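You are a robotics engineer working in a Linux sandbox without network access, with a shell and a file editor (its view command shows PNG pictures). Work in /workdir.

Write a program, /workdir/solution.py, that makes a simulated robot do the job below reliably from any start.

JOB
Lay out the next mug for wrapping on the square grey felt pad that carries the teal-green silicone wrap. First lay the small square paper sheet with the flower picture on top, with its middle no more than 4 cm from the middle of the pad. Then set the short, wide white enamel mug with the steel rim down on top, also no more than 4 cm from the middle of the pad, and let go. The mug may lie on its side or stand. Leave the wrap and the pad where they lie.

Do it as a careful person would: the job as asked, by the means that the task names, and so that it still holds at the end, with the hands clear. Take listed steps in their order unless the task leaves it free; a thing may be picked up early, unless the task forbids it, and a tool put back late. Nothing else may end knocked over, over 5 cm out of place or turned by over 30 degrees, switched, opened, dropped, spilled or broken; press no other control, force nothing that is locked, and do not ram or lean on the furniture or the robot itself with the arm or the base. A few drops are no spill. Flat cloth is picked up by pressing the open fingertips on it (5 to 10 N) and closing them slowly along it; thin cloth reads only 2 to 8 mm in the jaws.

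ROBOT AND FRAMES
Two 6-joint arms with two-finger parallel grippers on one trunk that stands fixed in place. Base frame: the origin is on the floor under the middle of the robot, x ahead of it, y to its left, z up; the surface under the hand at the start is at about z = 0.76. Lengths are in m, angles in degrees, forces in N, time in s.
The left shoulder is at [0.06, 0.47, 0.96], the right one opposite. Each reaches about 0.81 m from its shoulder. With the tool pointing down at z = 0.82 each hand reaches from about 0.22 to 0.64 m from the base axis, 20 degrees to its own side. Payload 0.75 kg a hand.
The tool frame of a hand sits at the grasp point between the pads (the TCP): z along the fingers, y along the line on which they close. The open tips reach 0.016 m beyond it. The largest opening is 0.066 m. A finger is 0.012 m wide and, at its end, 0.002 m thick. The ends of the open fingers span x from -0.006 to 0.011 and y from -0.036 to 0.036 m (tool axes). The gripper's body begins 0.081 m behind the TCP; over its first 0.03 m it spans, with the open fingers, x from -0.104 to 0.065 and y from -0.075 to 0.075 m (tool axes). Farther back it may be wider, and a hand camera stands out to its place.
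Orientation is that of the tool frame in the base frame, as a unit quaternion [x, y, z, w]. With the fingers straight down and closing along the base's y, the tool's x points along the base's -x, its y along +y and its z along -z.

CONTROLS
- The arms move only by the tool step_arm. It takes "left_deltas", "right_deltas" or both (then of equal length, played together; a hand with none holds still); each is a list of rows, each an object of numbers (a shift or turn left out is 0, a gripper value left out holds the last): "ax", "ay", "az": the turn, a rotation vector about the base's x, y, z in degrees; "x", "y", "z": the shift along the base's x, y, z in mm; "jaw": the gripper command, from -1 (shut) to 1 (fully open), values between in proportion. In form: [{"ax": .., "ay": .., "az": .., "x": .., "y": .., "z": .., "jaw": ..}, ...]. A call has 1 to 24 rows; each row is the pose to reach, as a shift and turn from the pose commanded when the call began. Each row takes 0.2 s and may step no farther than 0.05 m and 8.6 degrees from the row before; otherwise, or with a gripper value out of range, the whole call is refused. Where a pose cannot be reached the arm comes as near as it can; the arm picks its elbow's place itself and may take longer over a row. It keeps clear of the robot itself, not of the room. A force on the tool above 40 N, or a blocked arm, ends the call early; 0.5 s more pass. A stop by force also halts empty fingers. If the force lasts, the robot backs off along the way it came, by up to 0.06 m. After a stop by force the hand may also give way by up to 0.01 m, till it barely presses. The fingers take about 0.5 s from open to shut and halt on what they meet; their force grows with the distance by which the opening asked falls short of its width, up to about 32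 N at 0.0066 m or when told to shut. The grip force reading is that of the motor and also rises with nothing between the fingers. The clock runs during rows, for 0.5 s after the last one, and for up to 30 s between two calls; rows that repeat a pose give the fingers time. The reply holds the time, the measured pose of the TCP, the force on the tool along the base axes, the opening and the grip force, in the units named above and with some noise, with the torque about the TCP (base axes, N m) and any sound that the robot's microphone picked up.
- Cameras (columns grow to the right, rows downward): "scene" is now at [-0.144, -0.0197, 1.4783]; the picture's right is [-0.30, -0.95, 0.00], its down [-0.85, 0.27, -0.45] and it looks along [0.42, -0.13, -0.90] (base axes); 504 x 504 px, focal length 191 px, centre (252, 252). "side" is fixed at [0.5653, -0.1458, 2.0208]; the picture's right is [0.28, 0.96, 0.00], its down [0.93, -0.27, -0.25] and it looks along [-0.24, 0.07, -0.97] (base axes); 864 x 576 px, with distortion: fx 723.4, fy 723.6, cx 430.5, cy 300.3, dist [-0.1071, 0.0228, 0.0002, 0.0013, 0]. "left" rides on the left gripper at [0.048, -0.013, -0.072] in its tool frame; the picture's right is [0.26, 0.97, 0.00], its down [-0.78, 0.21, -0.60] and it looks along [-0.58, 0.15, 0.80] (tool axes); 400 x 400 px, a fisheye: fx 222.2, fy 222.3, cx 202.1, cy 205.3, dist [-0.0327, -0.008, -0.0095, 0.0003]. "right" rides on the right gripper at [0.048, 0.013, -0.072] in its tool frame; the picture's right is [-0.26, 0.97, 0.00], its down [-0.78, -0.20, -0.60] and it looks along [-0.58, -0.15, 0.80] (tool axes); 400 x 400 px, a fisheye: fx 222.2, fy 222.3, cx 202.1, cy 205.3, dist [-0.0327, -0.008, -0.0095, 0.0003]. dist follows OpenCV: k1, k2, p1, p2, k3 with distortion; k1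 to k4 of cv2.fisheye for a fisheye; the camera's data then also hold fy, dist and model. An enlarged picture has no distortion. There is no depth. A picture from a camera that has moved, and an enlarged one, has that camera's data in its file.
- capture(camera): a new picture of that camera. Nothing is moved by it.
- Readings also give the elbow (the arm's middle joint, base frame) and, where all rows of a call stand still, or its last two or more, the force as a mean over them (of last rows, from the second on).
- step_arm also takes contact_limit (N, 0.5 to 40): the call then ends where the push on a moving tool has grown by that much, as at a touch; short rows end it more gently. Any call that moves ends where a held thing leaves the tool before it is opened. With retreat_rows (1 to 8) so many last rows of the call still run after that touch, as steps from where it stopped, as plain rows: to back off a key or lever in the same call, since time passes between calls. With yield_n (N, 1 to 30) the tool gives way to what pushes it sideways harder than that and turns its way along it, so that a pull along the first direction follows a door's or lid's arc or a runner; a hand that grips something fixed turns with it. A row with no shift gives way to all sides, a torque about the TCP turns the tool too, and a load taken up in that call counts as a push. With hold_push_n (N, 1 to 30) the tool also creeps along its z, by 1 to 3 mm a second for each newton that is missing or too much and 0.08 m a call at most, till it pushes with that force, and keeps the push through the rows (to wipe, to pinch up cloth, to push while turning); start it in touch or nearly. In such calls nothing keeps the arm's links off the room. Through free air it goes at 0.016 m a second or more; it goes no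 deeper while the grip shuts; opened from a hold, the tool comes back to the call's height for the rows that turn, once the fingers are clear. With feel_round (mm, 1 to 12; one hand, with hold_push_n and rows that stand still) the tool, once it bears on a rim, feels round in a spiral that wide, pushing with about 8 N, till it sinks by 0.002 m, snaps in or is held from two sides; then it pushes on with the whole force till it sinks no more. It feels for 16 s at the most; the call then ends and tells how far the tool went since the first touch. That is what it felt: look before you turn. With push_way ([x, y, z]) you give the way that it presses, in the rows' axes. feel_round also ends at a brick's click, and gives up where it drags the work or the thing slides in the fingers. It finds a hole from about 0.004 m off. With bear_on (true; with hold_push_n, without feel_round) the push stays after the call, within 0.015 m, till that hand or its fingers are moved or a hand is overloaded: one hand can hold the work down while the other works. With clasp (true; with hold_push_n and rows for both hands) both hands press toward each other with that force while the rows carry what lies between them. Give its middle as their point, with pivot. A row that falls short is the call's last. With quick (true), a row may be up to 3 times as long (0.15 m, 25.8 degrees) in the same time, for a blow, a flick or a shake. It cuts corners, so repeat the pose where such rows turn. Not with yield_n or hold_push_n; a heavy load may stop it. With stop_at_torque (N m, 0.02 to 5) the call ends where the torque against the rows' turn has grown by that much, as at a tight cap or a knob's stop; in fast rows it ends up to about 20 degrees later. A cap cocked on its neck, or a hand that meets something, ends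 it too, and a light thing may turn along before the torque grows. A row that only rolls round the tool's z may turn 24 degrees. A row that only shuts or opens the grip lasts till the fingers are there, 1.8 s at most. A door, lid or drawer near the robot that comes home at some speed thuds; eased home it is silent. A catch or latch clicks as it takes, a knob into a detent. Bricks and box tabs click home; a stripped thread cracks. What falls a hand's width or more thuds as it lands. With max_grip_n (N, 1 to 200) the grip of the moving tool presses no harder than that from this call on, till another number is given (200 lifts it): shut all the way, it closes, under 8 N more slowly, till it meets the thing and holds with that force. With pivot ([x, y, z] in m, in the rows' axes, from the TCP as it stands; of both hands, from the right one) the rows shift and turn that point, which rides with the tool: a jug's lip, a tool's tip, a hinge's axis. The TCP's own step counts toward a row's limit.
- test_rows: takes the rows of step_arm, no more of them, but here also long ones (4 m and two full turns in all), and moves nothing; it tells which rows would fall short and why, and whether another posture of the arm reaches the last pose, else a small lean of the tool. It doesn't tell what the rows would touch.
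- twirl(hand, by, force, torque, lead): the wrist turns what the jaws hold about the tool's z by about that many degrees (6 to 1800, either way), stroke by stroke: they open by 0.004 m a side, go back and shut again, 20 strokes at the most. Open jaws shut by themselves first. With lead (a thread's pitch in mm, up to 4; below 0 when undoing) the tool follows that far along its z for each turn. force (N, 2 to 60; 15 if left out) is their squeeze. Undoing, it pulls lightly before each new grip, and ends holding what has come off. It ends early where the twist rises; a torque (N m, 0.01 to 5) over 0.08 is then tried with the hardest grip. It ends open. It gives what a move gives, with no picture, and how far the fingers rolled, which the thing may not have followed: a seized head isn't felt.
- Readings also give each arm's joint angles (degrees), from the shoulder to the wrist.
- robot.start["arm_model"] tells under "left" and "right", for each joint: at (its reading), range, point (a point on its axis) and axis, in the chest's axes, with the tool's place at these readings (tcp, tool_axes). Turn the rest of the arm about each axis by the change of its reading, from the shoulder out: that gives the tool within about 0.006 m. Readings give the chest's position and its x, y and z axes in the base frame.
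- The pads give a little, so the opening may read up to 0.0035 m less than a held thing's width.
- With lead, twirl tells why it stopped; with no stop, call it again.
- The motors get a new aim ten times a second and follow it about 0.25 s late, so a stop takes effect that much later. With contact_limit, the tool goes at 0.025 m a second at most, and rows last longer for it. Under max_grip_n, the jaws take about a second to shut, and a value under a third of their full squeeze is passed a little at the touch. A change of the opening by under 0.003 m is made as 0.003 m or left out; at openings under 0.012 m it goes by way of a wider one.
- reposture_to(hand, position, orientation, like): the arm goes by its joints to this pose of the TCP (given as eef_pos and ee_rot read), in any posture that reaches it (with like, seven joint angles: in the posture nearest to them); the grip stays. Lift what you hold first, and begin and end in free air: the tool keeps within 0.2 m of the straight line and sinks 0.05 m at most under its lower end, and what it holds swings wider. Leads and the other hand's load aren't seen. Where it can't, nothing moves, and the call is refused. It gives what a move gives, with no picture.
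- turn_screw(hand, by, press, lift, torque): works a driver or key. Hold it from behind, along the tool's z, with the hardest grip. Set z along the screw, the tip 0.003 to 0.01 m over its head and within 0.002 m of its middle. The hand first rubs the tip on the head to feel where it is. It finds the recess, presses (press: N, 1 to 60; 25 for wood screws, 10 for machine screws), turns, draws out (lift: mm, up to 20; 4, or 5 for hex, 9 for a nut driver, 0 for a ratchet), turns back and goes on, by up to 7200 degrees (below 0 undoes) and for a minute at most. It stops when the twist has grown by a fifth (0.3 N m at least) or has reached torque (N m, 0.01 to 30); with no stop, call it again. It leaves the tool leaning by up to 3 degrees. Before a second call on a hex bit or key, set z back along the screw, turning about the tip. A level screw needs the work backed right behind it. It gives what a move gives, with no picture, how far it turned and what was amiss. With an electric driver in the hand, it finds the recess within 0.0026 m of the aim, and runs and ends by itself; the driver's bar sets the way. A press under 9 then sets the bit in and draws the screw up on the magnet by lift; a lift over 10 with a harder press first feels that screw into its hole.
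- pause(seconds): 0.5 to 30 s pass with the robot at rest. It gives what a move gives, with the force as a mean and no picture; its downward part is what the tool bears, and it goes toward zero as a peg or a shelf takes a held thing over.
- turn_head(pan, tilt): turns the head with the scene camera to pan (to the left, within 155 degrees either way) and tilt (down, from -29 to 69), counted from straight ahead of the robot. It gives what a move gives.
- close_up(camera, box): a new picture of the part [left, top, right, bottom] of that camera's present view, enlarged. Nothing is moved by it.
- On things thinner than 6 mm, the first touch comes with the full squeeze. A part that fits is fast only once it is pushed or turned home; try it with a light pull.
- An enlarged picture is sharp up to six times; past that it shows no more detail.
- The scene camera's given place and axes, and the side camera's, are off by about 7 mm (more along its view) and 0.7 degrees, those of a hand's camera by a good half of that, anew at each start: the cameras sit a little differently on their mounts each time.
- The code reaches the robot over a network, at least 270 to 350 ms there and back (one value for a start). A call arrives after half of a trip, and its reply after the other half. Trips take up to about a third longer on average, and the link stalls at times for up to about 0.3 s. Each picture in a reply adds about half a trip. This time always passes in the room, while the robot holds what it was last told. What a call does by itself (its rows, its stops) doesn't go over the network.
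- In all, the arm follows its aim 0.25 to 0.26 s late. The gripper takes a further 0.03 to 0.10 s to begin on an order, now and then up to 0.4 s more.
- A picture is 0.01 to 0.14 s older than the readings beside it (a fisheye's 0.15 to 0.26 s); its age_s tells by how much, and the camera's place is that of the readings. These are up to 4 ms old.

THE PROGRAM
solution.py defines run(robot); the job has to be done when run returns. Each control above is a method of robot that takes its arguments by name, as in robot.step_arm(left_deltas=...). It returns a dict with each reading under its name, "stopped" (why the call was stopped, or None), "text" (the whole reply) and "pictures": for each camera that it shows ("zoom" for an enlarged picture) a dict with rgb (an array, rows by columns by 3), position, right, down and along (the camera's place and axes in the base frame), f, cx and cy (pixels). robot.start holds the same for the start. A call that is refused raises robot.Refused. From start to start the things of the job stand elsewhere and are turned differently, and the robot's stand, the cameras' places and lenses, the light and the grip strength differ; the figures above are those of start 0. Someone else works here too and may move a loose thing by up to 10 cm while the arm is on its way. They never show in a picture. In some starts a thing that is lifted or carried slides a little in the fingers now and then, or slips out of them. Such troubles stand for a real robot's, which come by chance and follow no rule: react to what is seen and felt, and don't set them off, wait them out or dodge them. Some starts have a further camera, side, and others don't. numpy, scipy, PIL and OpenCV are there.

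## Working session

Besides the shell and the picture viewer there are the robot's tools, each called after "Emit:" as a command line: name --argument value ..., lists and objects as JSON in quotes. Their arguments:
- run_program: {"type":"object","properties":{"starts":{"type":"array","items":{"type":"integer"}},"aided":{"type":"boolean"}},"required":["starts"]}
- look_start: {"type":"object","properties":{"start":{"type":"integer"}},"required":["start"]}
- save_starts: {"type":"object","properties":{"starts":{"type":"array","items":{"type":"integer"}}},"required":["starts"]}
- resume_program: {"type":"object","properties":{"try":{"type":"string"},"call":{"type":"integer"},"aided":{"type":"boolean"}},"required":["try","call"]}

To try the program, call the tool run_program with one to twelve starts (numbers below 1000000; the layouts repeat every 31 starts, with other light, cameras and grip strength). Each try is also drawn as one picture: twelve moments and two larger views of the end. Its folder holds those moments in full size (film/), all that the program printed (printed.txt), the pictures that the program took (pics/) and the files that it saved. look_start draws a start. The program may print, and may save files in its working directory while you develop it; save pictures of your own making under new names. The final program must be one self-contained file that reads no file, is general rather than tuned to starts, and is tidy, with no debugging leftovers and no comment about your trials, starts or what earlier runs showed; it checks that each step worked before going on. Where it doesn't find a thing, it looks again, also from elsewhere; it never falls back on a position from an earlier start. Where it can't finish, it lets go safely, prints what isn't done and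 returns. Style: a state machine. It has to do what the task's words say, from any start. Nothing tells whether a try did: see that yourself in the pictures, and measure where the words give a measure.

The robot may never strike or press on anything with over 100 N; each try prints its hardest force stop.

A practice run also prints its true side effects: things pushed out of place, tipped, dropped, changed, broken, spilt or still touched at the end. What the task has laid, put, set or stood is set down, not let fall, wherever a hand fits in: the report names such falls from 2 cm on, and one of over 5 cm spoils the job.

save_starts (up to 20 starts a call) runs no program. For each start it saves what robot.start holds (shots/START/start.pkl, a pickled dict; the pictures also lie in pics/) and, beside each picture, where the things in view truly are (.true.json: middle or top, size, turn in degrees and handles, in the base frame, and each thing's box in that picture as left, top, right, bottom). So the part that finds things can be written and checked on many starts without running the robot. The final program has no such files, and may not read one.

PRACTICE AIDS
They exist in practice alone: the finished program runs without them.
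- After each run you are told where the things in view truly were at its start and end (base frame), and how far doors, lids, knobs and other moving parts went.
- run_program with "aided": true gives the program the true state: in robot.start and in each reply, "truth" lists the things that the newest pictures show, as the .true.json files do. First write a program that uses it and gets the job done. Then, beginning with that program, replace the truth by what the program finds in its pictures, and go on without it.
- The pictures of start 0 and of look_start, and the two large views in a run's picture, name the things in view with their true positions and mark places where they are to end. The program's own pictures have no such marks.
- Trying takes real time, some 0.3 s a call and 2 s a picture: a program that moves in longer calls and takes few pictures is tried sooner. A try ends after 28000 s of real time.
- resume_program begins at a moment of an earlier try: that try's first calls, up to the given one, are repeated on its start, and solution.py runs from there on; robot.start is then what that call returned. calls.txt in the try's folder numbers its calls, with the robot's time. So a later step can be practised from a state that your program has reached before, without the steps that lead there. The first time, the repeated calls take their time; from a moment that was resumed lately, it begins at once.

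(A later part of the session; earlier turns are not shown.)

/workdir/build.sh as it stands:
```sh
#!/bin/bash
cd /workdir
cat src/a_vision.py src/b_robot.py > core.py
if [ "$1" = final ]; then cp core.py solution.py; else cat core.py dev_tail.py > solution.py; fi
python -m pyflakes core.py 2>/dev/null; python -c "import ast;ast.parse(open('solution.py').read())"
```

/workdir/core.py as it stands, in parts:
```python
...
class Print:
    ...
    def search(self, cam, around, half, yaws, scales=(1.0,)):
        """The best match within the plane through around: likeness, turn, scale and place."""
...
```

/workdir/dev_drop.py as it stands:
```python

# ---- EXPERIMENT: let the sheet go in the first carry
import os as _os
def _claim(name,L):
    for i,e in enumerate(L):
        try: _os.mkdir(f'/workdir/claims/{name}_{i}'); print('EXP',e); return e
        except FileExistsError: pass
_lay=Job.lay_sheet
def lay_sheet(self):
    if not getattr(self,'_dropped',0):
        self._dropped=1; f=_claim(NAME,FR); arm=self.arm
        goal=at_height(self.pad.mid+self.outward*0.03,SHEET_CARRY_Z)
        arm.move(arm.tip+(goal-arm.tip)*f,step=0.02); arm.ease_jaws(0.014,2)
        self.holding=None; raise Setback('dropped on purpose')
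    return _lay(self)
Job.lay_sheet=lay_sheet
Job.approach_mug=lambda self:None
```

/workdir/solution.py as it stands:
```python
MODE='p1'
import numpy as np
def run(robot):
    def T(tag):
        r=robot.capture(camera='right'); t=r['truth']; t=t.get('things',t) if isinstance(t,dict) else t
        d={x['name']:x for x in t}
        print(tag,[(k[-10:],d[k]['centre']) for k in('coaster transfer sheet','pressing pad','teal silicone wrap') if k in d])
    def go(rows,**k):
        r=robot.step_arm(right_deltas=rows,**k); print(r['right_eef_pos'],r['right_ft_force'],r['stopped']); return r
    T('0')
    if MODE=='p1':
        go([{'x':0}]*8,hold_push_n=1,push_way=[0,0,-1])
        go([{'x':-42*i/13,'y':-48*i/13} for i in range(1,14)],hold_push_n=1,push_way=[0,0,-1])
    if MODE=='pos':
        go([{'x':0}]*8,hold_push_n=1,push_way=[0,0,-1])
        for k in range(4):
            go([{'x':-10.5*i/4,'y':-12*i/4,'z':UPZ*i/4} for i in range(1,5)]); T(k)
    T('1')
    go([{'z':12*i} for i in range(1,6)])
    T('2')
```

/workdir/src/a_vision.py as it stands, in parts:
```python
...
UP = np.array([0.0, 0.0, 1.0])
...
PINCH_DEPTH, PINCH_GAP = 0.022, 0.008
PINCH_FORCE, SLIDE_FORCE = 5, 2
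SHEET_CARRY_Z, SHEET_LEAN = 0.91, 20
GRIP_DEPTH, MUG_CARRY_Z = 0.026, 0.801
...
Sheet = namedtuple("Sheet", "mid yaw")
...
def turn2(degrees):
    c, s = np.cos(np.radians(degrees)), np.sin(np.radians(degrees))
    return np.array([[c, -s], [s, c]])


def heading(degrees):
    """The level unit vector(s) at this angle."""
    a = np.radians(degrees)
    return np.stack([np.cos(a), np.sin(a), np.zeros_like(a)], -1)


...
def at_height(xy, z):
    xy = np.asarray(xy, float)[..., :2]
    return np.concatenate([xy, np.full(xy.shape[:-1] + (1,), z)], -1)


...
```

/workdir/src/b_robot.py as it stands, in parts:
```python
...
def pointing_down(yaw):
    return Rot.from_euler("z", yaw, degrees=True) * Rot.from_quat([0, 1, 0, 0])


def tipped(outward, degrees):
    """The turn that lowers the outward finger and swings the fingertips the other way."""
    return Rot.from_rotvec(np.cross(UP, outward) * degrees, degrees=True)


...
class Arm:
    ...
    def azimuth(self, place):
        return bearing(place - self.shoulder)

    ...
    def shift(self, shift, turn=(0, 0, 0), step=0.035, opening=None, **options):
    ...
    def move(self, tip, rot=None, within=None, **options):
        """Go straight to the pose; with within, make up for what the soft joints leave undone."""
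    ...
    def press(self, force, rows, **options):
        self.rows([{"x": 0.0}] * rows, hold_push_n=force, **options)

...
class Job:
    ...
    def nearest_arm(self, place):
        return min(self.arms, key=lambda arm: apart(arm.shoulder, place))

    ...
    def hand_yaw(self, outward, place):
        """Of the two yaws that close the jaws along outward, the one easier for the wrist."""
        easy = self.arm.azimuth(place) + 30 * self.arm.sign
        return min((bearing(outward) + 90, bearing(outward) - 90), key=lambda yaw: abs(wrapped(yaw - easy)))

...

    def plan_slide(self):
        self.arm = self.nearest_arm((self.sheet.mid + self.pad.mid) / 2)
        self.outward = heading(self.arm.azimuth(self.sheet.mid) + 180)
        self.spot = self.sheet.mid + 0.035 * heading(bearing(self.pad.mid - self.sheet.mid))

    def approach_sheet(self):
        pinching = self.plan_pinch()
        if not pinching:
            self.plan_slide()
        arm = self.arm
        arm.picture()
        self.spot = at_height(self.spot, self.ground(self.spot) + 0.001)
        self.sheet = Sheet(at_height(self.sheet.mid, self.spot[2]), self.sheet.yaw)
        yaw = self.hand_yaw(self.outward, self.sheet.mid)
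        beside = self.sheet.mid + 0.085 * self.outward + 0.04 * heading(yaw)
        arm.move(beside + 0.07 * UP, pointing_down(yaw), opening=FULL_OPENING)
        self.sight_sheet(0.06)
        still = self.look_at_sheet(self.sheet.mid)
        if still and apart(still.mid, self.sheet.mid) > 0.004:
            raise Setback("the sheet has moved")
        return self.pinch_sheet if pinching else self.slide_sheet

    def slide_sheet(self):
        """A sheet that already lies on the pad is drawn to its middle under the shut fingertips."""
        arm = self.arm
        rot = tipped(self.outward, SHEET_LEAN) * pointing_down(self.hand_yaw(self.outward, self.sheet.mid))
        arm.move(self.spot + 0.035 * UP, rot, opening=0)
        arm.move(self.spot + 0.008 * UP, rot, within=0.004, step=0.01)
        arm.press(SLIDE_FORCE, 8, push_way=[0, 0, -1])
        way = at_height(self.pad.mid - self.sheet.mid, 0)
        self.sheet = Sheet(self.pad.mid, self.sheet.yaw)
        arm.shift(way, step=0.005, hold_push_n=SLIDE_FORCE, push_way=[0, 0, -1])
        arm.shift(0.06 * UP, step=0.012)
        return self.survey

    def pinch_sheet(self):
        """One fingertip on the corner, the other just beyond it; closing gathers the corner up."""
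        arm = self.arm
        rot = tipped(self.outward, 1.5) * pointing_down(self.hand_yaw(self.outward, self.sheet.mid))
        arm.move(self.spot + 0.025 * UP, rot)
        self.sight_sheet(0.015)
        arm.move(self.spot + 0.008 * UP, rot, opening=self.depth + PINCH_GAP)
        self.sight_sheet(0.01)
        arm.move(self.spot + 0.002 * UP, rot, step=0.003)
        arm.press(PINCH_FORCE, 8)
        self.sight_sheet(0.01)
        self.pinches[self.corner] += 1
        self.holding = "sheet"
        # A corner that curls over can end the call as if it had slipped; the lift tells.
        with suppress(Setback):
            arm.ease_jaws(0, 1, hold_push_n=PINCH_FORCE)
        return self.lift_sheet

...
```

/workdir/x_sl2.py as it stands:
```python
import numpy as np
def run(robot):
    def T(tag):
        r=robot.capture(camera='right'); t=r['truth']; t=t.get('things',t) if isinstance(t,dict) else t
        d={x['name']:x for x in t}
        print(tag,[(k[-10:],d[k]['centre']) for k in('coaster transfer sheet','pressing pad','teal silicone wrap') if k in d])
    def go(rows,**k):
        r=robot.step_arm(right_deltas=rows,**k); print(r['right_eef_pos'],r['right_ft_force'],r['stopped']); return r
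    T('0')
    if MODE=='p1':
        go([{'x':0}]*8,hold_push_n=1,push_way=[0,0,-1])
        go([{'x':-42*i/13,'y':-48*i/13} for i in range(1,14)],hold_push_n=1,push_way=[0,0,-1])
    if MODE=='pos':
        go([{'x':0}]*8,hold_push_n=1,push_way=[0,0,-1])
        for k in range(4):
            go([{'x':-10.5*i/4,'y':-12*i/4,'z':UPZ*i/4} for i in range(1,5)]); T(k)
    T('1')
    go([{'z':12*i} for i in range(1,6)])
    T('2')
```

Emit:
resume_program --try "022_start23" --call 39 --aided true

```text
start 23: the program ran to its end; ended at 68 s after 6 calls; force stops 0; side effects: none; picture: runs/023_start23/film.png
truly, at the start (base frame, m): coaster transfer sheet middle [0.4, 0.21, 0.761], its own corners [[0.447, 0.262, 0.762], [0.453, 0.163, 0.761], [0.353, 0.157, 0.762], [0.348, 0.257, 0.762]], 100% lying open; pressing pad middle [0.368, -0.033, 0.766], turned 83.0 degrees; enamel mug middle [0.364, -0.293, 0.799], turned 177.0 degrees; teal silicone wrap hook bar middle [0.356, -0.147, 0.776], turned 84.0 degrees; teal silicone wrap hasp middle [0.38, 0.077, 0.786], turned to 124.0 degrees (shut 0.0, open -80.0); teal silicone wrap latch bar middle [0.38, 0.077, 0.776], turned 84.0 degrees; teal silicone wrap middle [0.368, -0.033, 0.774], its own corners [[0.416, -0.143, 0.778], [0.438, 0.064, 0.778], [0.32, 0.077, 0.778], [0.298, -0.13, 0.778]], 100% lying open; butcher paper sheet middle [0.59, -0.216, 0.76], its own corners [[0.572, -0.067, 0.76], [0.47, -0.307, 0.761], [0.608, -0.365, 0.761], [0.71, -0.126, 0.76]], 100% lying open; tumbler lid middle [0.592, 0.088, 0.768], turned -70.0 degrees; trivet middle [0.63, -0.47, 0.769], turned -85.0 degrees; button guard middle [0.77, 0.18, 0.956], slid to 0.0 (shut 0.0, open 0.022);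 basket release button middle [0.771, 0.181, 0.95], slid to -0.0 (shut 0.0, open 0.005)
truly, at the end (base frame, m): coaster transfer sheet middle [0.369, -0.036, 0.775], its own corners [[0.413, 0.019, 0.776], [0.424, -0.08, 0.776], [0.325, -0.091, 0.776], [0.323, 0.002, 0.777]], 100% lying open; pressing pad middle [0.355, -0.047, 0.766], turned 82.0 degrees; enamel mug middle [0.364, -0.293, 0.799], turned 177.0 degrees; teal silicone wrap middle [0.352, -0.05, 0.774], its own corners [[0.399, -0.16, 0.778], [0.424, 0.046, 0.778], [0.306, 0.06, 0.778], [0.281, -0.146, 0.778]], 100% lying open; teal silicone wrap hook bar middle [0.339, -0.164, 0.776], turned 83.0 degrees; teal silicone wrap hasp middle [0.365, 0.06, 0.786], turned to 124.2 degrees (shut 0.0, open -80.0); teal silicone wrap latch bar middle [0.365, 0.06, 0.776], turned 83.0 degrees; butcher paper sheet middle [0.59, -0.216, 0.76], its own corners [[0.572, -0.067, 0.76], [0.47, -0.307, 0.761], [0.608, -0.365, 0.761], [0.71, -0.126, 0.76]], 100% lying open; tumbler lid middle [0.592, 0.088, 0.768], turned -70.0 degrees; oven glove middle [0.342, 0.771, 0.774], turned -86.0 degrees; narrow heat tape roll middle [0.645, 0.602, 0.824], turned 43.0 degrees; tape drum middle [0.647, 0.6, 0.825], turned to -0.0 degrees (shut 0.0, open 360.0); steel tumbler middle [0.739, 0.019, 0.802], turned -64.0 degrees; tape dispenser middle [0.634, 0.588, 0.801], turned 43.0 degrees; tumbler transfer paper middle [0.745, 0.016, 0.806], its own corners [[0.684, -0.033, 0.838], [0.7, -0.051, 0.806], [0.831, 0.022, 0.812], [0.813, 0.044, 0.839]], 30% lying open
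truly, parts that move: teal silicone wrap hasp turns from 0 (shut) to -80 (open) degrees: 124 at the start, 124 to 124.2 on the way, 124.2 at the end; button guard slides from 0 (shut) to 22 (open) mm: 0 at the start, 0 to 0 on the way, 0 at the end; basket release button slides from 0 (shut) to 5 (open) mm: -0 at the start, -0 to -0 on the way, -0 at the end; tape drum turns from 0 (shut) to 360 (open) degrees: -0 at the start, -0 to -0 on the way, -0 at the end; air fryer drawer slides from 0 (shut) to 235 (open) mm: 0 at the start, 0 to 0 on the way, 0 at the end
0 [('sfer sheet', [0.41, 0.014, 0.776]), ('essing pad', [0.368, -0.033, 0.766]), ('icone wrap', [0.368, -0.033, 0.774])]
[0.3872, -0.0176, 0.7891] [-1.9, -0.2, 9.3] None
[0.3534, -0.0589, 0.7889] [13.0, 17.0, 6.7] None
1 [('sfer sheet', [0.377, -0.026, 0.775]), ('essing pad', [0.356, -0.047, 0.766]), ('icone wrap', [0.353, -0.05, 0.774])]
[0.3418, -0.073, 0.8192] [-1.0, -1.7, -9.8] None
2 [('sfer sheet', [0.369, -0.036, 0.775]), ('essing pad', [0.355, -0.047, 0.766]), ('icone wrap', [0.352, -0.05, 0.774])]
```

```bash
cd /workdir && (echo "MODE='pos';UPZ=1.5"; cat x_sl2.py) > solution.py
```

```text
(no output)
```

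Emit:
resume_program --try "022_start23" --call 39 --aided true

```text
start 23: the program ran to its end; ended at 74 s after 13 calls; force stops 0; side effects: none; picture: runs/024_start23/film.png
truly, at the start (base frame, m): coaster transfer sheet middle [0.4, 0.21, 0.761], its own corners [[0.447, 0.262, 0.762], [0.453, 0.163, 0.761], [0.353, 0.157, 0.762], [0.348, 0.257, 0.762]], 100% lying open; pressing pad middle [0.368, -0.033, 0.766], turned 83.0 degrees; enamel mug middle [0.364, -0.293, 0.799], turned 177.0 degrees; teal silicone wrap hook bar middle [0.356, -0.147, 0.776], turned 84.0 degrees; teal silicone wrap hasp middle [0.38, 0.077, 0.786], turned to 124.0 degrees (shut 0.0, open -80.0); teal silicone wrap latch bar middle [0.38, 0.077, 0.776], turned 84.0 degrees; teal silicone wrap middle [0.368, -0.033, 0.774], its own corners [[0.416, -0.143, 0.778], [0.438, 0.064, 0.778], [0.32, 0.077, 0.778], [0.298, -0.13, 0.778]], 100% lying open; butcher paper sheet middle [0.59, -0.216, 0.76], its own corners [[0.572, -0.067, 0.76], [0.47, -0.307, 0.761], [0.608, -0.365, 0.761], [0.71, -0.126, 0.76]], 100% lying open; tumbler lid middle [0.592, 0.088, 0.768], turned -70.0 degrees; trivet middle [0.63, -0.47, 0.769], turned -85.0 degrees; button guard middle [0.77, 0.18, 0.956], slid to 0.0 (shut 0.0, open 0.022); basket release button middle [0.771, 0.181, 0.95], slid to -0.0 (shut 0.0, open 0.005)
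truly, at the end (base frame, m): coaster transfer sheet middle [0.369, -0.037, 0.775], its own corners [[0.413, 0.019, 0.776], [0.424, -0.081, 0.776], [0.325, -0.092, 0.776], [0.323, 0.001, 0.777]], 100% lying open; pressing pad middle [0.368, -0.033, 0.766], turned 83.0 degrees; enamel mug middle [0.364, -0.293, 0.799], turned 177.0 degrees; teal silicone wrap middle [0.368, -0.033, 0.774], its own corners [[0.416, -0.143, 0.778], [0.438, 0.064, 0.778], [0.32, 0.076, 0.778], [0.298, -0.13, 0.778]], 100% lying open; teal silicone wrap hook bar middle [0.356, -0.147, 0.776], turned 84.0 degrees; teal silicone wrap hasp middle [0.379, 0.076, 0.786], turned to 124.2 degrees (shut 0.0, open -80.0); teal silicone wrap latch bar middle [0.38, 0.077, 0.776], turned 84.0 degrees; butcher paper sheet middle [0.59, -0.216, 0.76], its own corners [[0.572, -0.067, 0.76], [0.47, -0.307, 0.761], [0.608, -0.365, 0.761], [0.71, -0.126, 0.76]], 100% lying open; tumbler lid middle [0.592, 0.088, 0.768], turned -70.0 degrees; oven glove middle [0.342, 0.771, 0.774], turned -86.0 degrees; narrow heat tape roll middle [0.645, 0.602, 0.824], turned 43.0 degrees; tape drum middle [0.647, 0.6, 0.825], turned to -0.0 degrees (shut 0.0, open 360.0); steel tumbler middle [0.739, 0.019, 0.802], turned -64.0 degrees; tape dispenser middle [0.634, 0.588, 0.801], turned 43.0 degrees; tumbler transfer paper middle [0.745, 0.016, 0.806], its own corners [[0.684, -0.033, 0.838], [0.7, -0.051, 0.806], [0.831, 0.022, 0.812], [0.813, 0.044, 0.839]], 30% lying open
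truly, parts that move: teal silicone wrap hasp turns from 0 (shut) to -80 (open) degrees: 124 at the start, 124 to 124.2 on the way, 124.2 at the end; button guard slides from 0 (shut) to 22 (open) mm: 0 at the start, 0 to 0 on the way, 0 at the end; basket release button slides from 0 (shut) to 5 (open) mm: -0 at the start, -0 to -0 on the way, -0 at the end; tape drum turns from 0 (shut) to 360 (open) degrees: -0 at the start, -0 to -0 on the way, -0 at the end
0 [('sfer sheet', [0.41, 0.014, 0.776]), ('essing pad', [0.368, -0.033, 0.766]), ('icone wrap', [0.368, -0.033, 0.774])]
[0.3872, -0.0176, 0.7891] [-1.9, -0.2, 9.3] None
[0.3812, -0.0256, 0.7889] [13.0, 19.2, 3.0] None
0 [('sfer sheet', [0.404, 0.006, 0.776]), ('essing pad', [0.368, -0.033, 0.766]), ('icone wrap', [0.368, -0.033, 0.774])]
[0.3712, -0.0392, 0.7892] [14.2, 16.8, 1.6] None
1 [('sfer sheet', [0.394, -0.007, 0.775]), ('essing pad', [0.368, -0.033, 0.766]), ('icone wrap', [0.368, -0.033, 0.774])]
[0.3612, -0.0514, 0.7893] [13.5, 16.8, 1.1] None
2 [('sfer sheet', [0.384, -0.019, 0.775]), ('essing pad', [0.368, -0.033, 0.766]), ('icone wrap', [0.368, -0.033, 0.774])]
[0.3501, -0.0638, 0.7896] [12.3, 15.7, -0.2] None
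3 [('sfer sheet', [0.373, -0.032, 0.775]), ('essing pad', [0.368, -0.033, 0.766]), ('icone wrap', [0.368, -0.033, 0.774])]
1 [('sfer sheet', [0.373, -0.032, 0.775]), ('essing pad', [0.368, -0.033, 0.766]), ('icone wrap', [0.368, -0.033, 0.774])]
[0.342, -0.0729, 0.8315] [-0.3, -2.6, -9.6] None
2 [('sfer sheet', [0.369, -0.037, 0.775]), ('essing pad', [0.368, -0.033, 0.766]), ('icone wrap', [0.368, -0.033, 0.774])]
```

```bash
cd /workdir && python - <<'E'
p='src/b_robot.py'; s=open(p).read()
a=s.index('    def plan_slide(self):'); b=s.index('    def approach_sheet(self):')
s=s[:a]+'''    def plan_slide(self):
        """Choose the place on the sheet that lies farthest onto the wrap."""
        self.arm = self.nearest_arm((self.sheet.mid + self.pad.mid) / 2)
        self.outward = heading(self.arm.azimuth(self.sheet.mid) + 180)
        turn = turn2(self.sheet.yaw)
        reach = np.clip((self.pad.mid - self.sheet.mid)[:2] @ turn, -0.036, 0.036)
        self.spot = self.sheet.mid + at_height(turn @ reach, 0)

'''+s[b:]
a=s.index('    def slide_sheet(self):'); b=s.index('    def pinch_sheet(self):')
s=s[:a]+'''    def slide_sheet(self):
        """Draw a sheet that lies on the pad to its middle, with a touch too light to drag the wrap."""
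        arm = self.arm
        rot = tipped(self.outward, SHEET_LEAN) * pointing_down(self.hand_yaw(self.outward, self.sheet.mid))
        arm.move(self.spot + 0.035 * UP, rot, opening=0)
        arm.move(self.spot + 0.008 * UP, rot, within=0.004, step=0.01)
        arm.press(SLIDE_FORCE, 12, push_way=[0, 0, -1])
        way = at_height(self.pad.mid - self.sheet.mid, 0)
        self.sheet = Sheet(self.pad.mid, self.sheet.yaw)
        for share in (0.15, 0.75):
            arm.shift(share * way + SLIDE_RELIEF * UP, step=0.004)
        arm.shift(0.06 * UP, step=0.012)
        return self.survey

'''+s[b:]
open(p,'w').write(s)
p='src/a_vision.py'; s=open(p).read()
s=s.replace("PINCH_FORCE, SLIDE_FORCE = 5, 2\n","PINCH_FORCE, SLIDE_FORCE, SLIDE_RELIEF = 5, 1, 0.002\n")
open(p,'w').write(s)
E
./build.sh && (echo 'NAME="d3";FR=[0.45,0.55,0.65,0.75,0.35,0.6]'; cat dev_drop.py) >> solution.py
```

```text
(no output)
```

Emit:
run_program --starts '[23,24,25,26,27,28]' --aided true

```text
start 23: the program ran to its end; ended at 77 s after 49 calls; force stops 0; side effects: none; picture: runs/025_start23/film.png
truly, at the start (base frame, m): coaster transfer sheet middle [0.4, 0.21, 0.761], its own corners [[0.447, 0.262, 0.762], [0.453, 0.163, 0.761], [0.353, 0.157, 0.762], [0.348, 0.257, 0.762]], 100% lying open; pressing pad middle [0.368, -0.033, 0.766], turned 83.0 degrees; enamel mug middle [0.364, -0.293, 0.799], turned 177.0 degrees; teal silicone wrap hook bar middle [0.356, -0.147, 0.776], turned 84.0 degrees; teal silicone wrap hasp middle [0.38, 0.077, 0.786], turned to 124.0 degrees (shut 0.0, open -80.0); teal silicone wrap latch bar middle [0.38, 0.077, 0.776], turned 84.0 degrees; teal silicone wrap middle [0.368, -0.033, 0.774], its own corners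 [[0.416, -0.143, 0.778], [0.438, 0.064, 0.778], [0.32, 0.077, 0.778], [0.298, -0.13, 0.778]], 100% lying open; butcher paper sheet middle [0.59, -0.216, 0.76], its own corners [[0.572, -0.067, 0.76], [0.47, -0.307, 0.761], [0.608, -0.365, 0.761], [0.71, -0.126, 0.76]], 100% lying open; tumbler lid middle [0.592, 0.088, 0.768], turned -70.0 degrees; trivet middle [0.63, -0.47, 0.769], turned -85.0 degrees; button guard middle [0.77, 0.18, 0.956], slid to 0.0 (shut 0.0, open 0.022); basket release button middle [0.771, 0.181, 0.95], slid to -0.0 (shut 0.0, open 0.005)
truly, at the end (base frame, m): coaster transfer sheet middle [0.366, -0.023, 0.775], its own corners [[0.41, 0.033, 0.776], [0.422, -0.066, 0.776], [0.323, -0.078, 0.776], [0.318, 0.015, 0.776]], 100% lying open; pressing pad middle [0.367, -0.035, 0.766], turned 83.0 degrees; enamel mug middle [0.364, -0.293, 0.799], turned 177.0 degrees; oven glove middle [0.342, 0.771, 0.774], turned -86.0 degrees; coaster blank middle [0.58, -0.62, 0.762], turned -84.0 degrees; narrow heat tape roll middle [0.645, 0.602, 0.824], turned 43.0 degrees; tape drum middle [0.647, 0.6, 0.825], turned to -0.0 degrees (shut 0.0, open 360.0); tape dispenser middle [0.634, 0.588, 0.801], turned 43.0 degrees; trivet middle [0.63, -0.47, 0.769], turned -85.0 degrees
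truly, parts that move: teal silicone wrap hasp turns from 0 (shut) to -80 (open) degrees: 124 at the start, 124 to 124.1 on the way, 124.1 at the end; button guard slides from 0 (shut) to 22 (open) mm: 0 at the start, 0 to 0 on the way, 0 at the end; basket release button slides from 0 (shut) to 5 (open) mm: -0 at the start, -0 to -0 on the way, -0 at the end; tape drum turns from 0 (shut) to 360 (open) degrees: -0 at the start, -0 to -0 on the way, -0 at the end; air fryer drawer slides from 0 (shut) to 235 (open) mm: 0 at the start, 0 to 0 on the way, 0 at the end
EXP 0.75
lay_sheet: dropped on purpose
Not done: the mug is not seen standing within 4 cm of the pad's middle

start 24: the program ran to its end; ended at 72 s after 49 calls; force stops 0; side effects: none; picture: runs/025_start24/film.png
truly, at the start (base frame, m): coaster transfer sheet middle [0.45, 0.16, 0.761], its own corners [[0.497, 0.212, 0.762], [0.503, 0.113, 0.761], [0.403, 0.107, 0.762], [0.397, 0.207, 0.762]], 100% lying open; pressing pad middle [0.359, -0.056, 0.766], turned 96.0 degrees; enamel mug middle [0.444, -0.405, 0.799], turned 103.0 degrees; teal silicone wrap hook bar middle [0.374, -0.17, 0.776], turned 98.0 degrees; teal silicone wrap hasp middle [0.345, 0.053, 0.786], turned to 124.0 degrees (shut 0.0, open -80.0); teal silicone wrap latch bar middle [0.345, 0.054, 0.776], turned 98.0 degrees; teal silicone wrap middle [0.359, -0.056, 0.774], its own corners [[0.432, -0.151, 0.778], [0.404, 0.055, 0.778], [0.286, 0.039, 0.778], [0.314, -0.167, 0.778]], 100% lying open; butcher paper sheet middle [0.64, -0.266, 0.76], its own corners [[0.622, -0.117, 0.76], [0.52, -0.356, 0.761], [0.659, -0.415, 0.761], [0.76, -0.176, 0.76]], 100% lying open; tumbler lid middle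 [0.642, 0.038, 0.768], turned -70.0 degrees; trivet middle [0.68, -0.52, 0.769], turned -85.0 degrees
truly, at the end (base frame, m): coaster transfer sheet middle [0.368, -0.045, 0.775], its own corners [[0.403, 0.017, 0.777], [0.43, -0.079, 0.776], [0.333, -0.106, 0.776], [0.319, -0.016, 0.778]], 100% lying open; pressing pad middle [0.359, -0.056, 0.766], turned 96.0 degrees; enamel mug middle [0.444, -0.405, 0.799], turned 103.0 degrees; oven glove middle [0.392, 0.721, 0.774], turned -86.0 degrees; narrow heat tape roll middle [0.695, 0.553, 0.824], turned 43.0 degrees; tape drum middle [0.697, 0.55, 0.825], turned to -0.0 degrees (shut 0.0, open 360.0); teal silicone wrap hook bar middle [0.374, -0.17, 0.776], turned 98.0 degrees; tape dispenser middle [0.684, 0.538, 0.801], turned 43.0 degrees; coaster blank middle [0.63, -0.67, 0.762], turned -84.0 degrees; trivet middle [0.68, -0.52, 0.769], turned -85.0 degrees
truly, parts that move: teal silicone wrap hasp turns from 0 (shut) to -80 (open) degrees: 124 at the start, 124 to 124.1 on the way, 124.1 at the end; tape drum turns from 0 (shut) to 360 (open) degrees: -0 at the start, -0 to -0 on the way, -0 at the end; basket release button slides from 0 (shut) to 5 (open) mm: -0 at the start, -0 to -0 on the way, -0 at the end; button guard slides from 0 (shut) to 22 (open) mm: 0 at the start, 0 to 0 on the way, 0 at the end
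EXP 0.6
lay_sheet: dropped on purpose
Not done: the mug is not seen standing within 4 cm of the pad's middle

start 25: the program ran to its end; ended at 74 s after 49 calls; force stops 0; side effects: none; picture: runs/025_start25/film.png
truly, at the start (base frame, m): coaster transfer sheet middle [0.45, 0.16, 0.761], its own corners [[0.497, 0.212, 0.762], [0.503, 0.113, 0.761], [0.403, 0.107, 0.762], [0.398, 0.207, 0.762]], 100% lying open; pressing pad middle [0.417, -0.065, 0.766], turned -106.0 degrees; enamel mug middle [0.318, -0.385, 0.799], turned 166.0 degrees; teal silicone wrap hasp middle [0.389, -0.172, 0.786], turned to 124.1 degrees (shut 0.0, open -80.0); teal silicone wrap latch bar middle [0.389, -0.172, 0.776], turned -104.0 degrees; teal silicone wrap middle [0.417, -0.065, 0.774], its own corners [[0.385, 0.05, 0.778], [0.333, -0.151, 0.778], [0.449, -0.181, 0.778], [0.501, 0.021, 0.778]], 100% lying open; teal silicone wrap hook bar middle [0.446, 0.046, 0.776], turned -104.0 degrees; butcher paper sheet middle [0.64, -0.266, 0.76], its own corners [[0.622, -0.117, 0.76], [0.52, -0.357, 0.761], [0.658, -0.415, 0.761], [0.76, -0.176, 0.76]], 100% lying open; tumbler lid middle [0.642, 0.038, 0.768], turned -70.0 degrees
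truly, at the end (base frame, m): coaster transfer sheet middle [0.428, -0.063, 0.775], its own corners [[0.496, -0.043, 0.776], [0.448, -0.131, 0.776], [0.361, -0.083, 0.776], [0.411, -0.005, 0.778]], 100% lying open; pressing pad middle [0.41, -0.083, 0.766], turned -106.0 degrees; enamel mug middle [0.318, -0.385, 0.799], turned 166.0 degrees; oven glove middle [0.392, 0.721, 0.774], turned -86.0 degrees; teal silicone wrap hasp middle [0.381, -0.192, 0.786], turned to 124.2 degrees (shut 0.0, open -80.0); teal silicone wrap latch bar middle [0.381, -0.192, 0.776], turned -105.0 degrees; narrow heat tape roll middle [0.695, 0.552, 0.824], turned 43.0 degrees; tape drum middle [0.697, 0.55, 0.825], turned to -0.0 degrees (shut 0.0, open 360.0); tape dispenser middle [0.684, 0.538, 0.801], turned 43.0 degrees; coaster blank middle [0.63, -0.67, 0.762], turned -84.0 degrees; trivet middle [0.68, -0.52, 0.769], turned -85.0 degrees
truly, parts that move: teal silicone wrap hasp turns from 0 (shut) to -80 (open) degrees: 124.1 at the start, 124.1 to 124.2 on the way, 124.2 at the end; tape drum turns from 0 (shut) to 360 (open) degrees: -0 at the start, -0 to -0 on the way, -0 at the end; basket release button slides from 0 (shut) to 5 (open) mm: -0 at the start, -0 to -0 on the way, -0 at the end; button guard slides from 0 (shut) to 22 (open) mm: 0 at the start, 0 to 0 on the way, 0 at the end
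EXP 0.55
lay_sheet: dropped on purpose
Not done: the mug is not seen standing within 4 cm of the pad's middle

start 26: the program ran to its end; ended at 92 s after 62 calls; force stops 0; side effects: none; picture: runs/025_start26/film.png
truly, at the start (base frame, m): coaster transfer sheet middle [0.45, 0.16, 0.761], its own corners [[0.497, 0.212, 0.762], [0.503, 0.113, 0.761], [0.403, 0.107, 0.762], [0.398, 0.207, 0.762]], 100% lying open; pressing pad middle [0.404, -0.061, 0.766], turned -90.0 degrees; enamel mug middle [0.434, -0.357, 0.799], turned 83.0 degrees; teal silicone wrap hasp middle [0.407, -0.171, 0.786], turned to 124.0 degrees (shut 0.0, open -80.0); teal silicone wrap latch bar middle [0.407, -0.172, 0.776], turned -89.0 degrees; teal silicone wrap hook bar middle [0.401, 0.053, 0.776], turned -89.0 degrees; teal silicone wrap middle [0.404, -0.061, 0.774], its own corners [[0.342, 0.041, 0.778], [0.347, -0.167, 0.778], [0.466, -0.164, 0.778], [0.461, 0.044, 0.778]], 100% lying open; butcher paper sheet middle [0.64, -0.266, 0.76], its own corners [[0.622, -0.117, 0.76], [0.52, -0.357, 0.761], [0.658, -0.415, 0.761], [0.76, -0.176, 0.76]], 100% lying open; tumbler lid middle [0.642, 0.038, 0.768], turned -70.0 degrees; trivet middle [0.68, -0.52, 0.769], turned -85.0 degrees
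truly, at the end (base frame, m): coaster transfer sheet middle [0.405, -0.059, 0.776], its own corners [[0.453, -0.008, 0.777], [0.455, -0.108, 0.776], [0.356, -0.11, 0.777], [0.364, -0.02, 0.781]], 100% lying open; pressing pad middle [0.404, -0.061, 0.766], turned -90.0 degrees; enamel mug middle [0.434, -0.357, 0.799], turned 83.0 degrees; oven glove middle [0.392, 0.721, 0.774], turned -86.0 degrees; narrow heat tape roll middle [0.695, 0.552, 0.824], turned 43.0 degrees; tape drum middle [0.697, 0.55, 0.825], turned to -0.0 degrees (shut 0.0, open 360.0); teal silicone wrap hasp middle [0.407, -0.171, 0.786], turned to 124.2 degrees (shut 0.0, open -80.0); coaster blank middle [0.63, -0.67, 0.762], turned -84.0 degrees; tape dispenser middle [0.684, 0.538, 0.801], turned 43.0 degrees; teal silicone wrap latch bar middle [0.407, -0.172, 0.776], turned -89.0 degrees; trivet middle [0.68, -0.52, 0.769], turned -85.0 degrees
truly, parts that move: teal silicone wrap hasp turns from 0 (shut) to -80 (open) degrees: 124 at the start, 124 to 124.2 on the way, 124.2 at the end; tape drum turns from 0 (shut) to 360 (open) degrees: -0 at the start, -0 to -0 on the way, -0 at the end; basket release button slides from 0 (shut) to 5 (open) mm: -0 at the start, -0 to -0 on the way, -0 at the end; button guard slides from 0 (shut) to 22 (open) mm: 0 at the start, 0 to 0 on the way, 0 at the end
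EXP 0.65
lay_sheet: dropped on purpose
Not done: the mug is not seen standing within 4 cm of the pad's middle

start 27: the program ran to its end; ended at 181 s after 122 calls; force stops 0; side effects: none; picture: runs/025_start27/film.png
truly, at the start (base frame, m): coaster transfer sheet middle [0.45, 0.21, 0.761], its own corners [[0.497, 0.262, 0.762], [0.503, 0.163, 0.761], [0.403, 0.157, 0.762], [0.397, 0.257, 0.762]], 100% lying open; pressing pad middle [0.36, 0.019, 0.766], turned 88.0 degrees; enamel mug middle [0.383, -0.308, 0.799], turned 51.0 degrees; teal silicone wrap hasp middle [0.362, 0.129, 0.786], turned to 124.0 degrees (shut 0.0, open -80.0); teal silicone wrap latch bar middle [0.362, 0.13, 0.776], turned 89.0 degrees; teal silicone wrap hook bar middle [0.357, -0.095, 0.776], turned 89.0 degrees; teal silicone wrap middle [0.36, 0.019, 0.774], its own corners [[0.417, -0.086, 0.778], [0.422, 0.122, 0.778], [0.303, 0.124, 0.778], [0.298, -0.084, 0.778]], 100% lying open; tumbler lid middle [0.642, 0.088, 0.768], turned -70.0 degrees
truly, at the end (base frame, m): coaster transfer sheet middle [0.344, 0.028, 0.777], its own corners [[0.38, 0.076, 0.788], [0.4, -0.014, 0.78], [0.302, -0.028, 0.78], [0.298, 0.061, 0.783]], 100% lying open; pressing pad middle [0.358, 0.022, 0.766], turned 88.0 degrees; enamel mug middle [0.383, -0.308, 0.799], turned 51.0 degrees; oven glove middle [0.392, 0.771, 0.774], turned -86.0 degrees; coaster blank middle [0.63, -0.62, 0.762], turned -84.0 degrees; trivet middle [0.68, -0.47, 0.769], turned -85.0 degrees; narrow heat tape roll middle [0.695, 0.603, 0.824], turned 43.0 degrees; tape drum middle [0.697, 0.6, 0.825], turned to -0.0 degrees (shut 0.0, open 360.0); tape dispenser middle [0.684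, 0.588, 0.801], turned 43.0 degrees
truly, parts that move: teal silicone wrap hasp turns from 0 (shut) to -80 (open) degrees: 124 at the start, 124 to 124.5 on the way, 124.5 at the end; tape drum turns from 0 (shut) to 360 (open) degrees: -0 at the start, -0 to -0 on the way, -0 at the end; basket release button slides from 0 (shut) to 5 (open) mm: -0 at the start, -0 to -0 on the way, -0 at the end; air fryer drawer slides from 0 (shut) to 235 (open) mm: 0 at the start, 0 to 0 on the way, 0 at the end; air fryer timer dial turns from 0 (shut) to 300 (open) degrees: 0 at the start, 0 to 0 on the way, 0 at the end; air fryer temperature dial turns from 0 (shut) to 240 (open) degrees: 0 at the start, 0 to 0 on the way, 0 at the end
EXP 0.35
lay_sheet: dropped on purpose
lift_sheet: the sheet has stayed down
pinch_sheet: the hand's camera does not see the sheet where it lay
approach_sheet: the sheet has moved
Not done: the mug is not seen standing within 4 cm of the pad's middle

start 28: the program ran to its end; ended at 73 s after 49 calls; force stops 0; side effects: none; picture: runs/025_start28/film.png
truly, at the start (base frame, m): coaster transfer sheet middle [0.45, 0.21, 0.761], its own corners [[0.497, 0.262, 0.762], [0.503, 0.163, 0.761], [0.403, 0.157, 0.762], [0.398, 0.257, 0.762]], 100% lying open; pressing pad middle [0.435, 0.003, 0.766], turned 97.0 degrees; enamel mug middle [0.368, -0.213, 0.799], turned -29.0 degrees; teal silicone wrap hook bar middle [0.452, -0.11, 0.776], turned 99.0 degrees; teal silicone wrap hasp middle [0.419, 0.112, 0.786], turned to 124.1 degrees (shut 0.0, open -80.0); teal silicone wrap middle [0.435, 0.003, 0.774], its own corners [[0.509, -0.091, 0.778], [0.478, 0.115, 0.778], [0.361, 0.097, 0.778], [0.392,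 -0.109, 0.778]], 100% lying open; teal silicone wrap latch bar middle [0.419, 0.113, 0.776], turned 99.0 degrees; butcher paper sheet middle [0.64, -0.216, 0.76], its own corners [[0.622, -0.067, 0.76], [0.52, -0.307, 0.761], [0.658, -0.365, 0.761], [0.76, -0.126, 0.76]], 100% lying open; tumbler lid middle [0.642, 0.088, 0.768], turned -70.0 degrees
truly, at the end (base frame, m): coaster transfer sheet middle [0.435, 0.013, 0.776], its own corners [[0.49, 0.057, 0.78], [0.478, -0.042, 0.775], [0.379, -0.03, 0.78], [0.4, 0.057, 0.778]], 100% lying open; pressing pad middle [0.435, 0.003, 0.766], turned 97.0 degrees; enamel mug middle [0.368, -0.213, 0.799], turned -29.0 degrees; oven glove middle [0.392, 0.771, 0.774], turned -86.0 degrees; coaster blank middle [0.63, -0.62, 0.762], turned -84.0 degrees; trivet middle [0.68, -0.47, 0.769], turned -85.0 degrees; narrow heat tape roll middle [0.695, 0.602, 0.824], turned 43.0 degrees; tape drum middle [0.697, 0.6, 0.825], turned to -0.0 degrees (shut 0.0, open 360.0); tape dispenser middle [0.684, 0.588, 0.801], turned 43.0 degrees
truly, parts that move: teal silicone wrap hasp turns from 0 (shut) to -80 (open) degrees: 124.1 at the start, 124.1 to 124.2 on the way, 124.2 at the end; tape drum turns from 0 (shut) to 360 (open) degrees: -0 at the start, -0 to -0 on the way, -0 at the end; air fryer drawer slides from 0 (shut) to 235 (open) mm: 0 at the start, 0 to 0 on the way, 0 at the end; air fryer timer dial turns from 0 (shut) to 300 (open) degrees: 0 at the start, 0 to 0 on the way, 0 at the end
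EXP 0.45
lay_sheet: dropped on purpose
Not done: the mug is not seen standing within 4 cm of the pad's middle
```

```bash
cd /workdir && sed -n '/recover ->/,$p' runs/025_start27/log.txt | grep -E "^\*|^!!|hold_push|close_up" | grep -vE "fingers_offset|find_pad|flower" | cut -c1-150 | awk '/close_up/{k=$5$6$7$8$9$10$11$12; if(k==p) next; p=k} {print}' | head -70
```

```text
* recover -> survey 2.1s 
  29 t39.4 close_up scene S [0.484, 0.13, 0.774] [18, 11, 19, 18] 1.0 M [0.383, -0.308, 0.799] 51.0 0 P [0.36, 0.019, 0.766]
* find -> None 0.1s 
* find -> ([0.4768, 0.1261, 0.777], 9.0000) 0.1s 
* survey -> approach_sheet 11.4s 
* sight_sheet -> None 1.6s tip [0.5482, 0.1682, 0.825] err [-0.0101, -0.0089, -0.0102] [-0.1, -2.7, -4.8] corner 0.0277 lat -0.0330 roll -1.6
* find -> ([0.4768, 0.1261, 0.777], 9.0000) 0.1s 
* approach_sheet -> pinch_sheet 7.9s 
* sight_sheet -> None 2.4s tip [0.5153, 0.1767, 0.7634] err [-0.0042, -0.0121, -0.0118] [-0.1, -2.7, -11.3] corner 0.0401 lat -0.0014 roll 0.6
* sight_sheet -> None 1.5s tip [0.5116, 0.1802, 0.771] err [-0.0062, -0.0088, -0.0096] [-0.1, -2.7, -7.8] corner 0.0215 lat 0.0037 roll 1.7
  42 t55.8 left n8 {} {'hold_push_n': 5} -> [0.5296, 0.1815, 0.7869] F [-0.6, 0.3, 5.1] op 0.03 0.2  
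* sight_sheet -> None 2.4s tip [0.5186, 0.1766, 0.7684] err [-0.0074, -0.0066, -0.0033] [-0.1, -2.7, -5.2] corner 0.0203 lat -0.0041 roll 1.8
  44 t59.2 left n1 {'jaw': -1.0} {'hold_push_n': 5} -> [0.5328, 0.1791, 0.7779] F [0.4, 0.1, 11.1] op 0.0 24.1  
* pinch_sheet -> lift_sheet 42.0s 
  47 t63.8 close_up scene S [0.489, 0.124, 0.774] [18, 9, 19, 19] 1.0 M [0.383, -0.308, 0.799] 51.0 0 P [0.36, 0.019, 0.766]
* find -> ([0.4818, 0.1201, 0.777], 26.0000) 0.1s 
!! lift_sheet the sheet has stayed down
* recover -> survey 2.1s 
* find -> ([0.4818, 0.1201, 0.777], 26.0000) 0.1s 
* survey -> approach_sheet 7.9s 
* sight_sheet -> None 1.4s tip [0.5312, 0.1854, 0.8215] err [-0.0085, -0.0081, -0.0101] [-0.1, -2.7, -5.2] corner 0.0258 lat -0.0254 roll -1.1
* find -> ([0.4818, 0.1201, 0.777], 26.0000) 0.1s 
* approach_sheet -> pinch_sheet 8.9s 
* sight_sheet -> None 1.6s tip [0.506, 0.1778, 0.7843] err [-0.008, -0.0079, -0.0115] [-0.1, -2.7, -5.2] corner 0.0411 lat -0.0040 roll 1.0
* sight_sheet -> None 1.4s tip [0.5002, 0.1784, 0.7728] err [-0.0082, -0.0069, -0.0099] [-0.1, -2.7, -5.2] corner 0.0264 lat 0.0016 roll 1.7
  61 t84.8 left n8 {} {'hold_push_n': 5} -> [0.5151, 0.1831, 0.7776] F [1.9, -0.1, 16.2] op 0.0337 0.3  
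!! sight_sheet the hand's camera does not see the sheet where it lay
!! pinch_sheet the hand's camera does not see the sheet where it lay
* recover -> survey 11.3s 
  66 t92.8 close_up scene S [0.494, 0.127, 0.774] [18, -1, 18, 26] 1.0 M [0.383, -0.308, 0.799] 51.0 0 P [0.36, 0.019, 0.766]
* find -> ([0.4868, 0.1231, 0.777], 40.0000) 0.1s 
* survey -> approach_sheet 8.0s 
* sight_sheet -> None 1.3s tip [0.5234, 0.2017, 0.8218] err [-0.0053, -0.0073, -0.0099] [-0.1, -2.7, -7.2] corner 0.0220 lat -0.0296 roll -0.4
* find -> ([0.5008, 0.1261, 0.761], 40.0000) 0.1s 
!! approach_sheet the sheet has moved
* recover -> survey 3.2s 
* find -> ([0.5008, 0.1261, 0.761], 40.0000) 0.1s 
* survey -> approach_sheet 6.4s 
* sight_sheet -> None 1.5s tip [0.55, 0.2085, 0.8221] err [0.0096, -0.0047, -0.0091] [-0.1, -2.7, -7.3] corner 0.0172 lat -0.0417 roll -0.3
* find -> ([0.5008, 0.1261, 0.761], 40.0000) 0.1s 
* approach_sheet -> pinch_sheet 8.3s 
* sight_sheet -> None 1.6s tip [0.5069, 0.1884, 0.7767] err [0.0087, -0.0036, -0.0116] [-0.1, -2.7, -7.3] corner 0.0410 lat -0.0007 roll 0.6
* sight_sheet -> None 2.3s tip [0.5045, 0.1893, 0.7697] err [0.0097, -0.0025, -0.0063] [-0.1, -2.7, -8.6] corner 0.0243 lat 0.0019 roll 1.3
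  86 t121.6 left n8 {} {'hold_push_n': 5} -> [0.5056, 0.187, 0.7779] F [0.6, 0.4, 9.0] op 0.0337 0.1  
* sight_sheet -> None 2.7s tip [0.504, 0.1851, 0.7723] err [0.0024, -0.0009, 0.0095] [-0.1, -2.7, -0.1] corner 0.0285 lat 0.0020 roll 2.8
  88 t123.9 left n1 {'jaw': -1.0} {'hold_push_n': 5} -> [0.5055, 0.1868, 0.7779] F [-13.3, 8.8, 7.0] op 0.0007 29.8  
* pinch_sheet -> lift_sheet 42.8s 
  91 t128.1 close_up scene S [0.453, 0.148, 0.892] [140, 154, 128, 128] 0.97 M [0.383, -0.308, 0.799] 51.0 0 P [0.36, 0.019, 0.766]
* find -> None 0.2s 
* lift_sheet -> lay_sheet 21.4s 
  92 t128.1 close_up scene S [0.453, 0.148, 0.892] [141, 154, 127, 128] 0.97 M [0.383, -0.308, 0.799] 51.0 0 P [0.36, 0.019, 0.766]
* lay_sheet -> survey 58.3s 
  102 t148.8 close_up scene S [0.277, 0.022, 0.776] [26, 21, 16, 19] 0.99 M [0.383, -0.308, 0.799] 51.0 0 P [0.358, 0.022, 0.766]
* find -> None 0.2s 
* find -> ([0.272, 0.0187, 0.777], 5.0000) 0.2s 
* survey -> approach_sheet 10.7s 
* sight_sheet -> None 1.4s tip [0.2661, 0.115, 0.8483] err [-0.0076, -0.0079, 0.0024] [-0.1, -2.7, -5.4] corner 0.0141 lat -0.0356 roll 0.4
* find -> ([0.272, 0.0187, 0.777], 5.0000) 0.1s 
* approach_sheet -> slide_sheet 8.9s 
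  113 t164.7 left n12 {} {'hold_push_n': 1, 'push_way': [0, 0, -1]} -> [0.3178, 0.0302, 0.7906] F [-2.5, 5.6, 7.8] op 0.0 22.3  
* slide_sheet -> survey 79.9s 
  119 t177.8 close_up scene S [0.344, 0.028, 0.777] [27, 19, 19, 22] 1.0 M [0.383, -0.308, 0.799] 51.0 0 P [0.358, 0.022, 0.766]
* find -> ([0.34, 0.025, 0.777], 9.0000) 0.1s 
* look_at_mug -> [0.3696, -0.3221, 0.837] 1.5s 
* survey -> <lambda> 15.7s 
```

View /workdir/runs/025_start27/film.png

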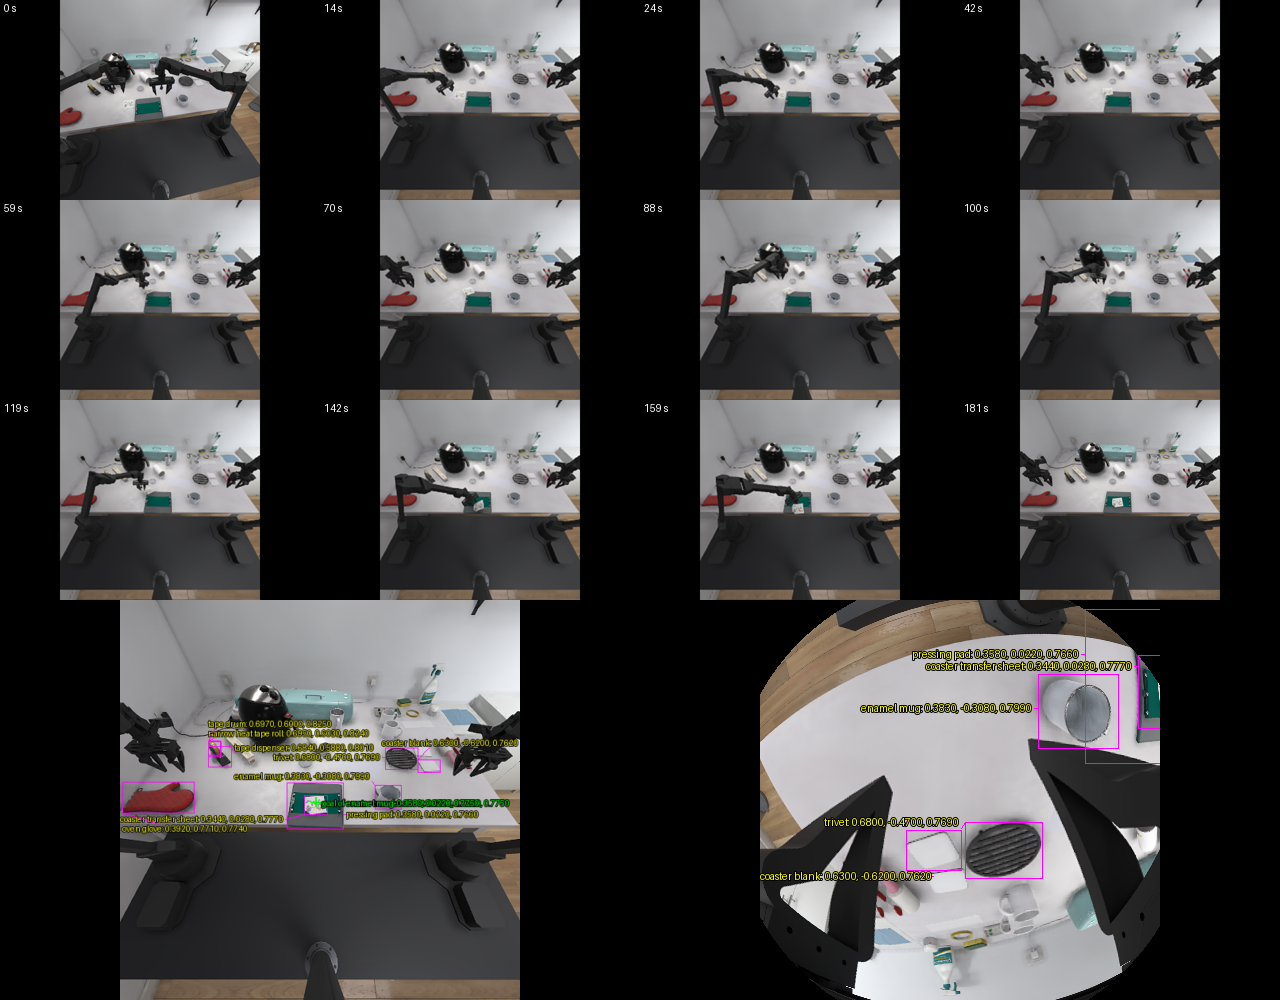

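```bash
cd /workdir && ./build.sh && cat > summ.py <<'E'
import sys,glob,re,pickle,numpy as np
for r in sorted(glob.glob(f'runs/{sys.argv[1]}_*'),key=lambda s:int(s.split('start')[1])):
    L=open(r+'/log.txt').read().split('\n')
    P=[l for l in L if ' P [' in l and ' S [' in l and ' M [' in l]
    def g(l,k): return np.array(eval(re.search(' '+k+r' (\[[^\]]*\])',l).group(1)))
    a,b=P[0],P[-1]
    ev=[l[:70] for l in L if l.startswith('!!') and not l.startswith(('!! sight','!! check','!! look'))]
    d=lambda x,y:round(100*np.hypot(*(x-y)[:2]),1)
    print(r[5:],'S',d(g(b,'S'),g(b,'P')),'M',d(g(b,'M'),g(b,'P')),'Pmove',d(g(a,'P'),g(b,'P')),re.search(r' S \[[^\]]*\] (\[[^\]]*\] \S+)',b).group(1),'tilt',b.split(' P ')[0].split()[-1],ev)
E
```

```text
(no output)
```

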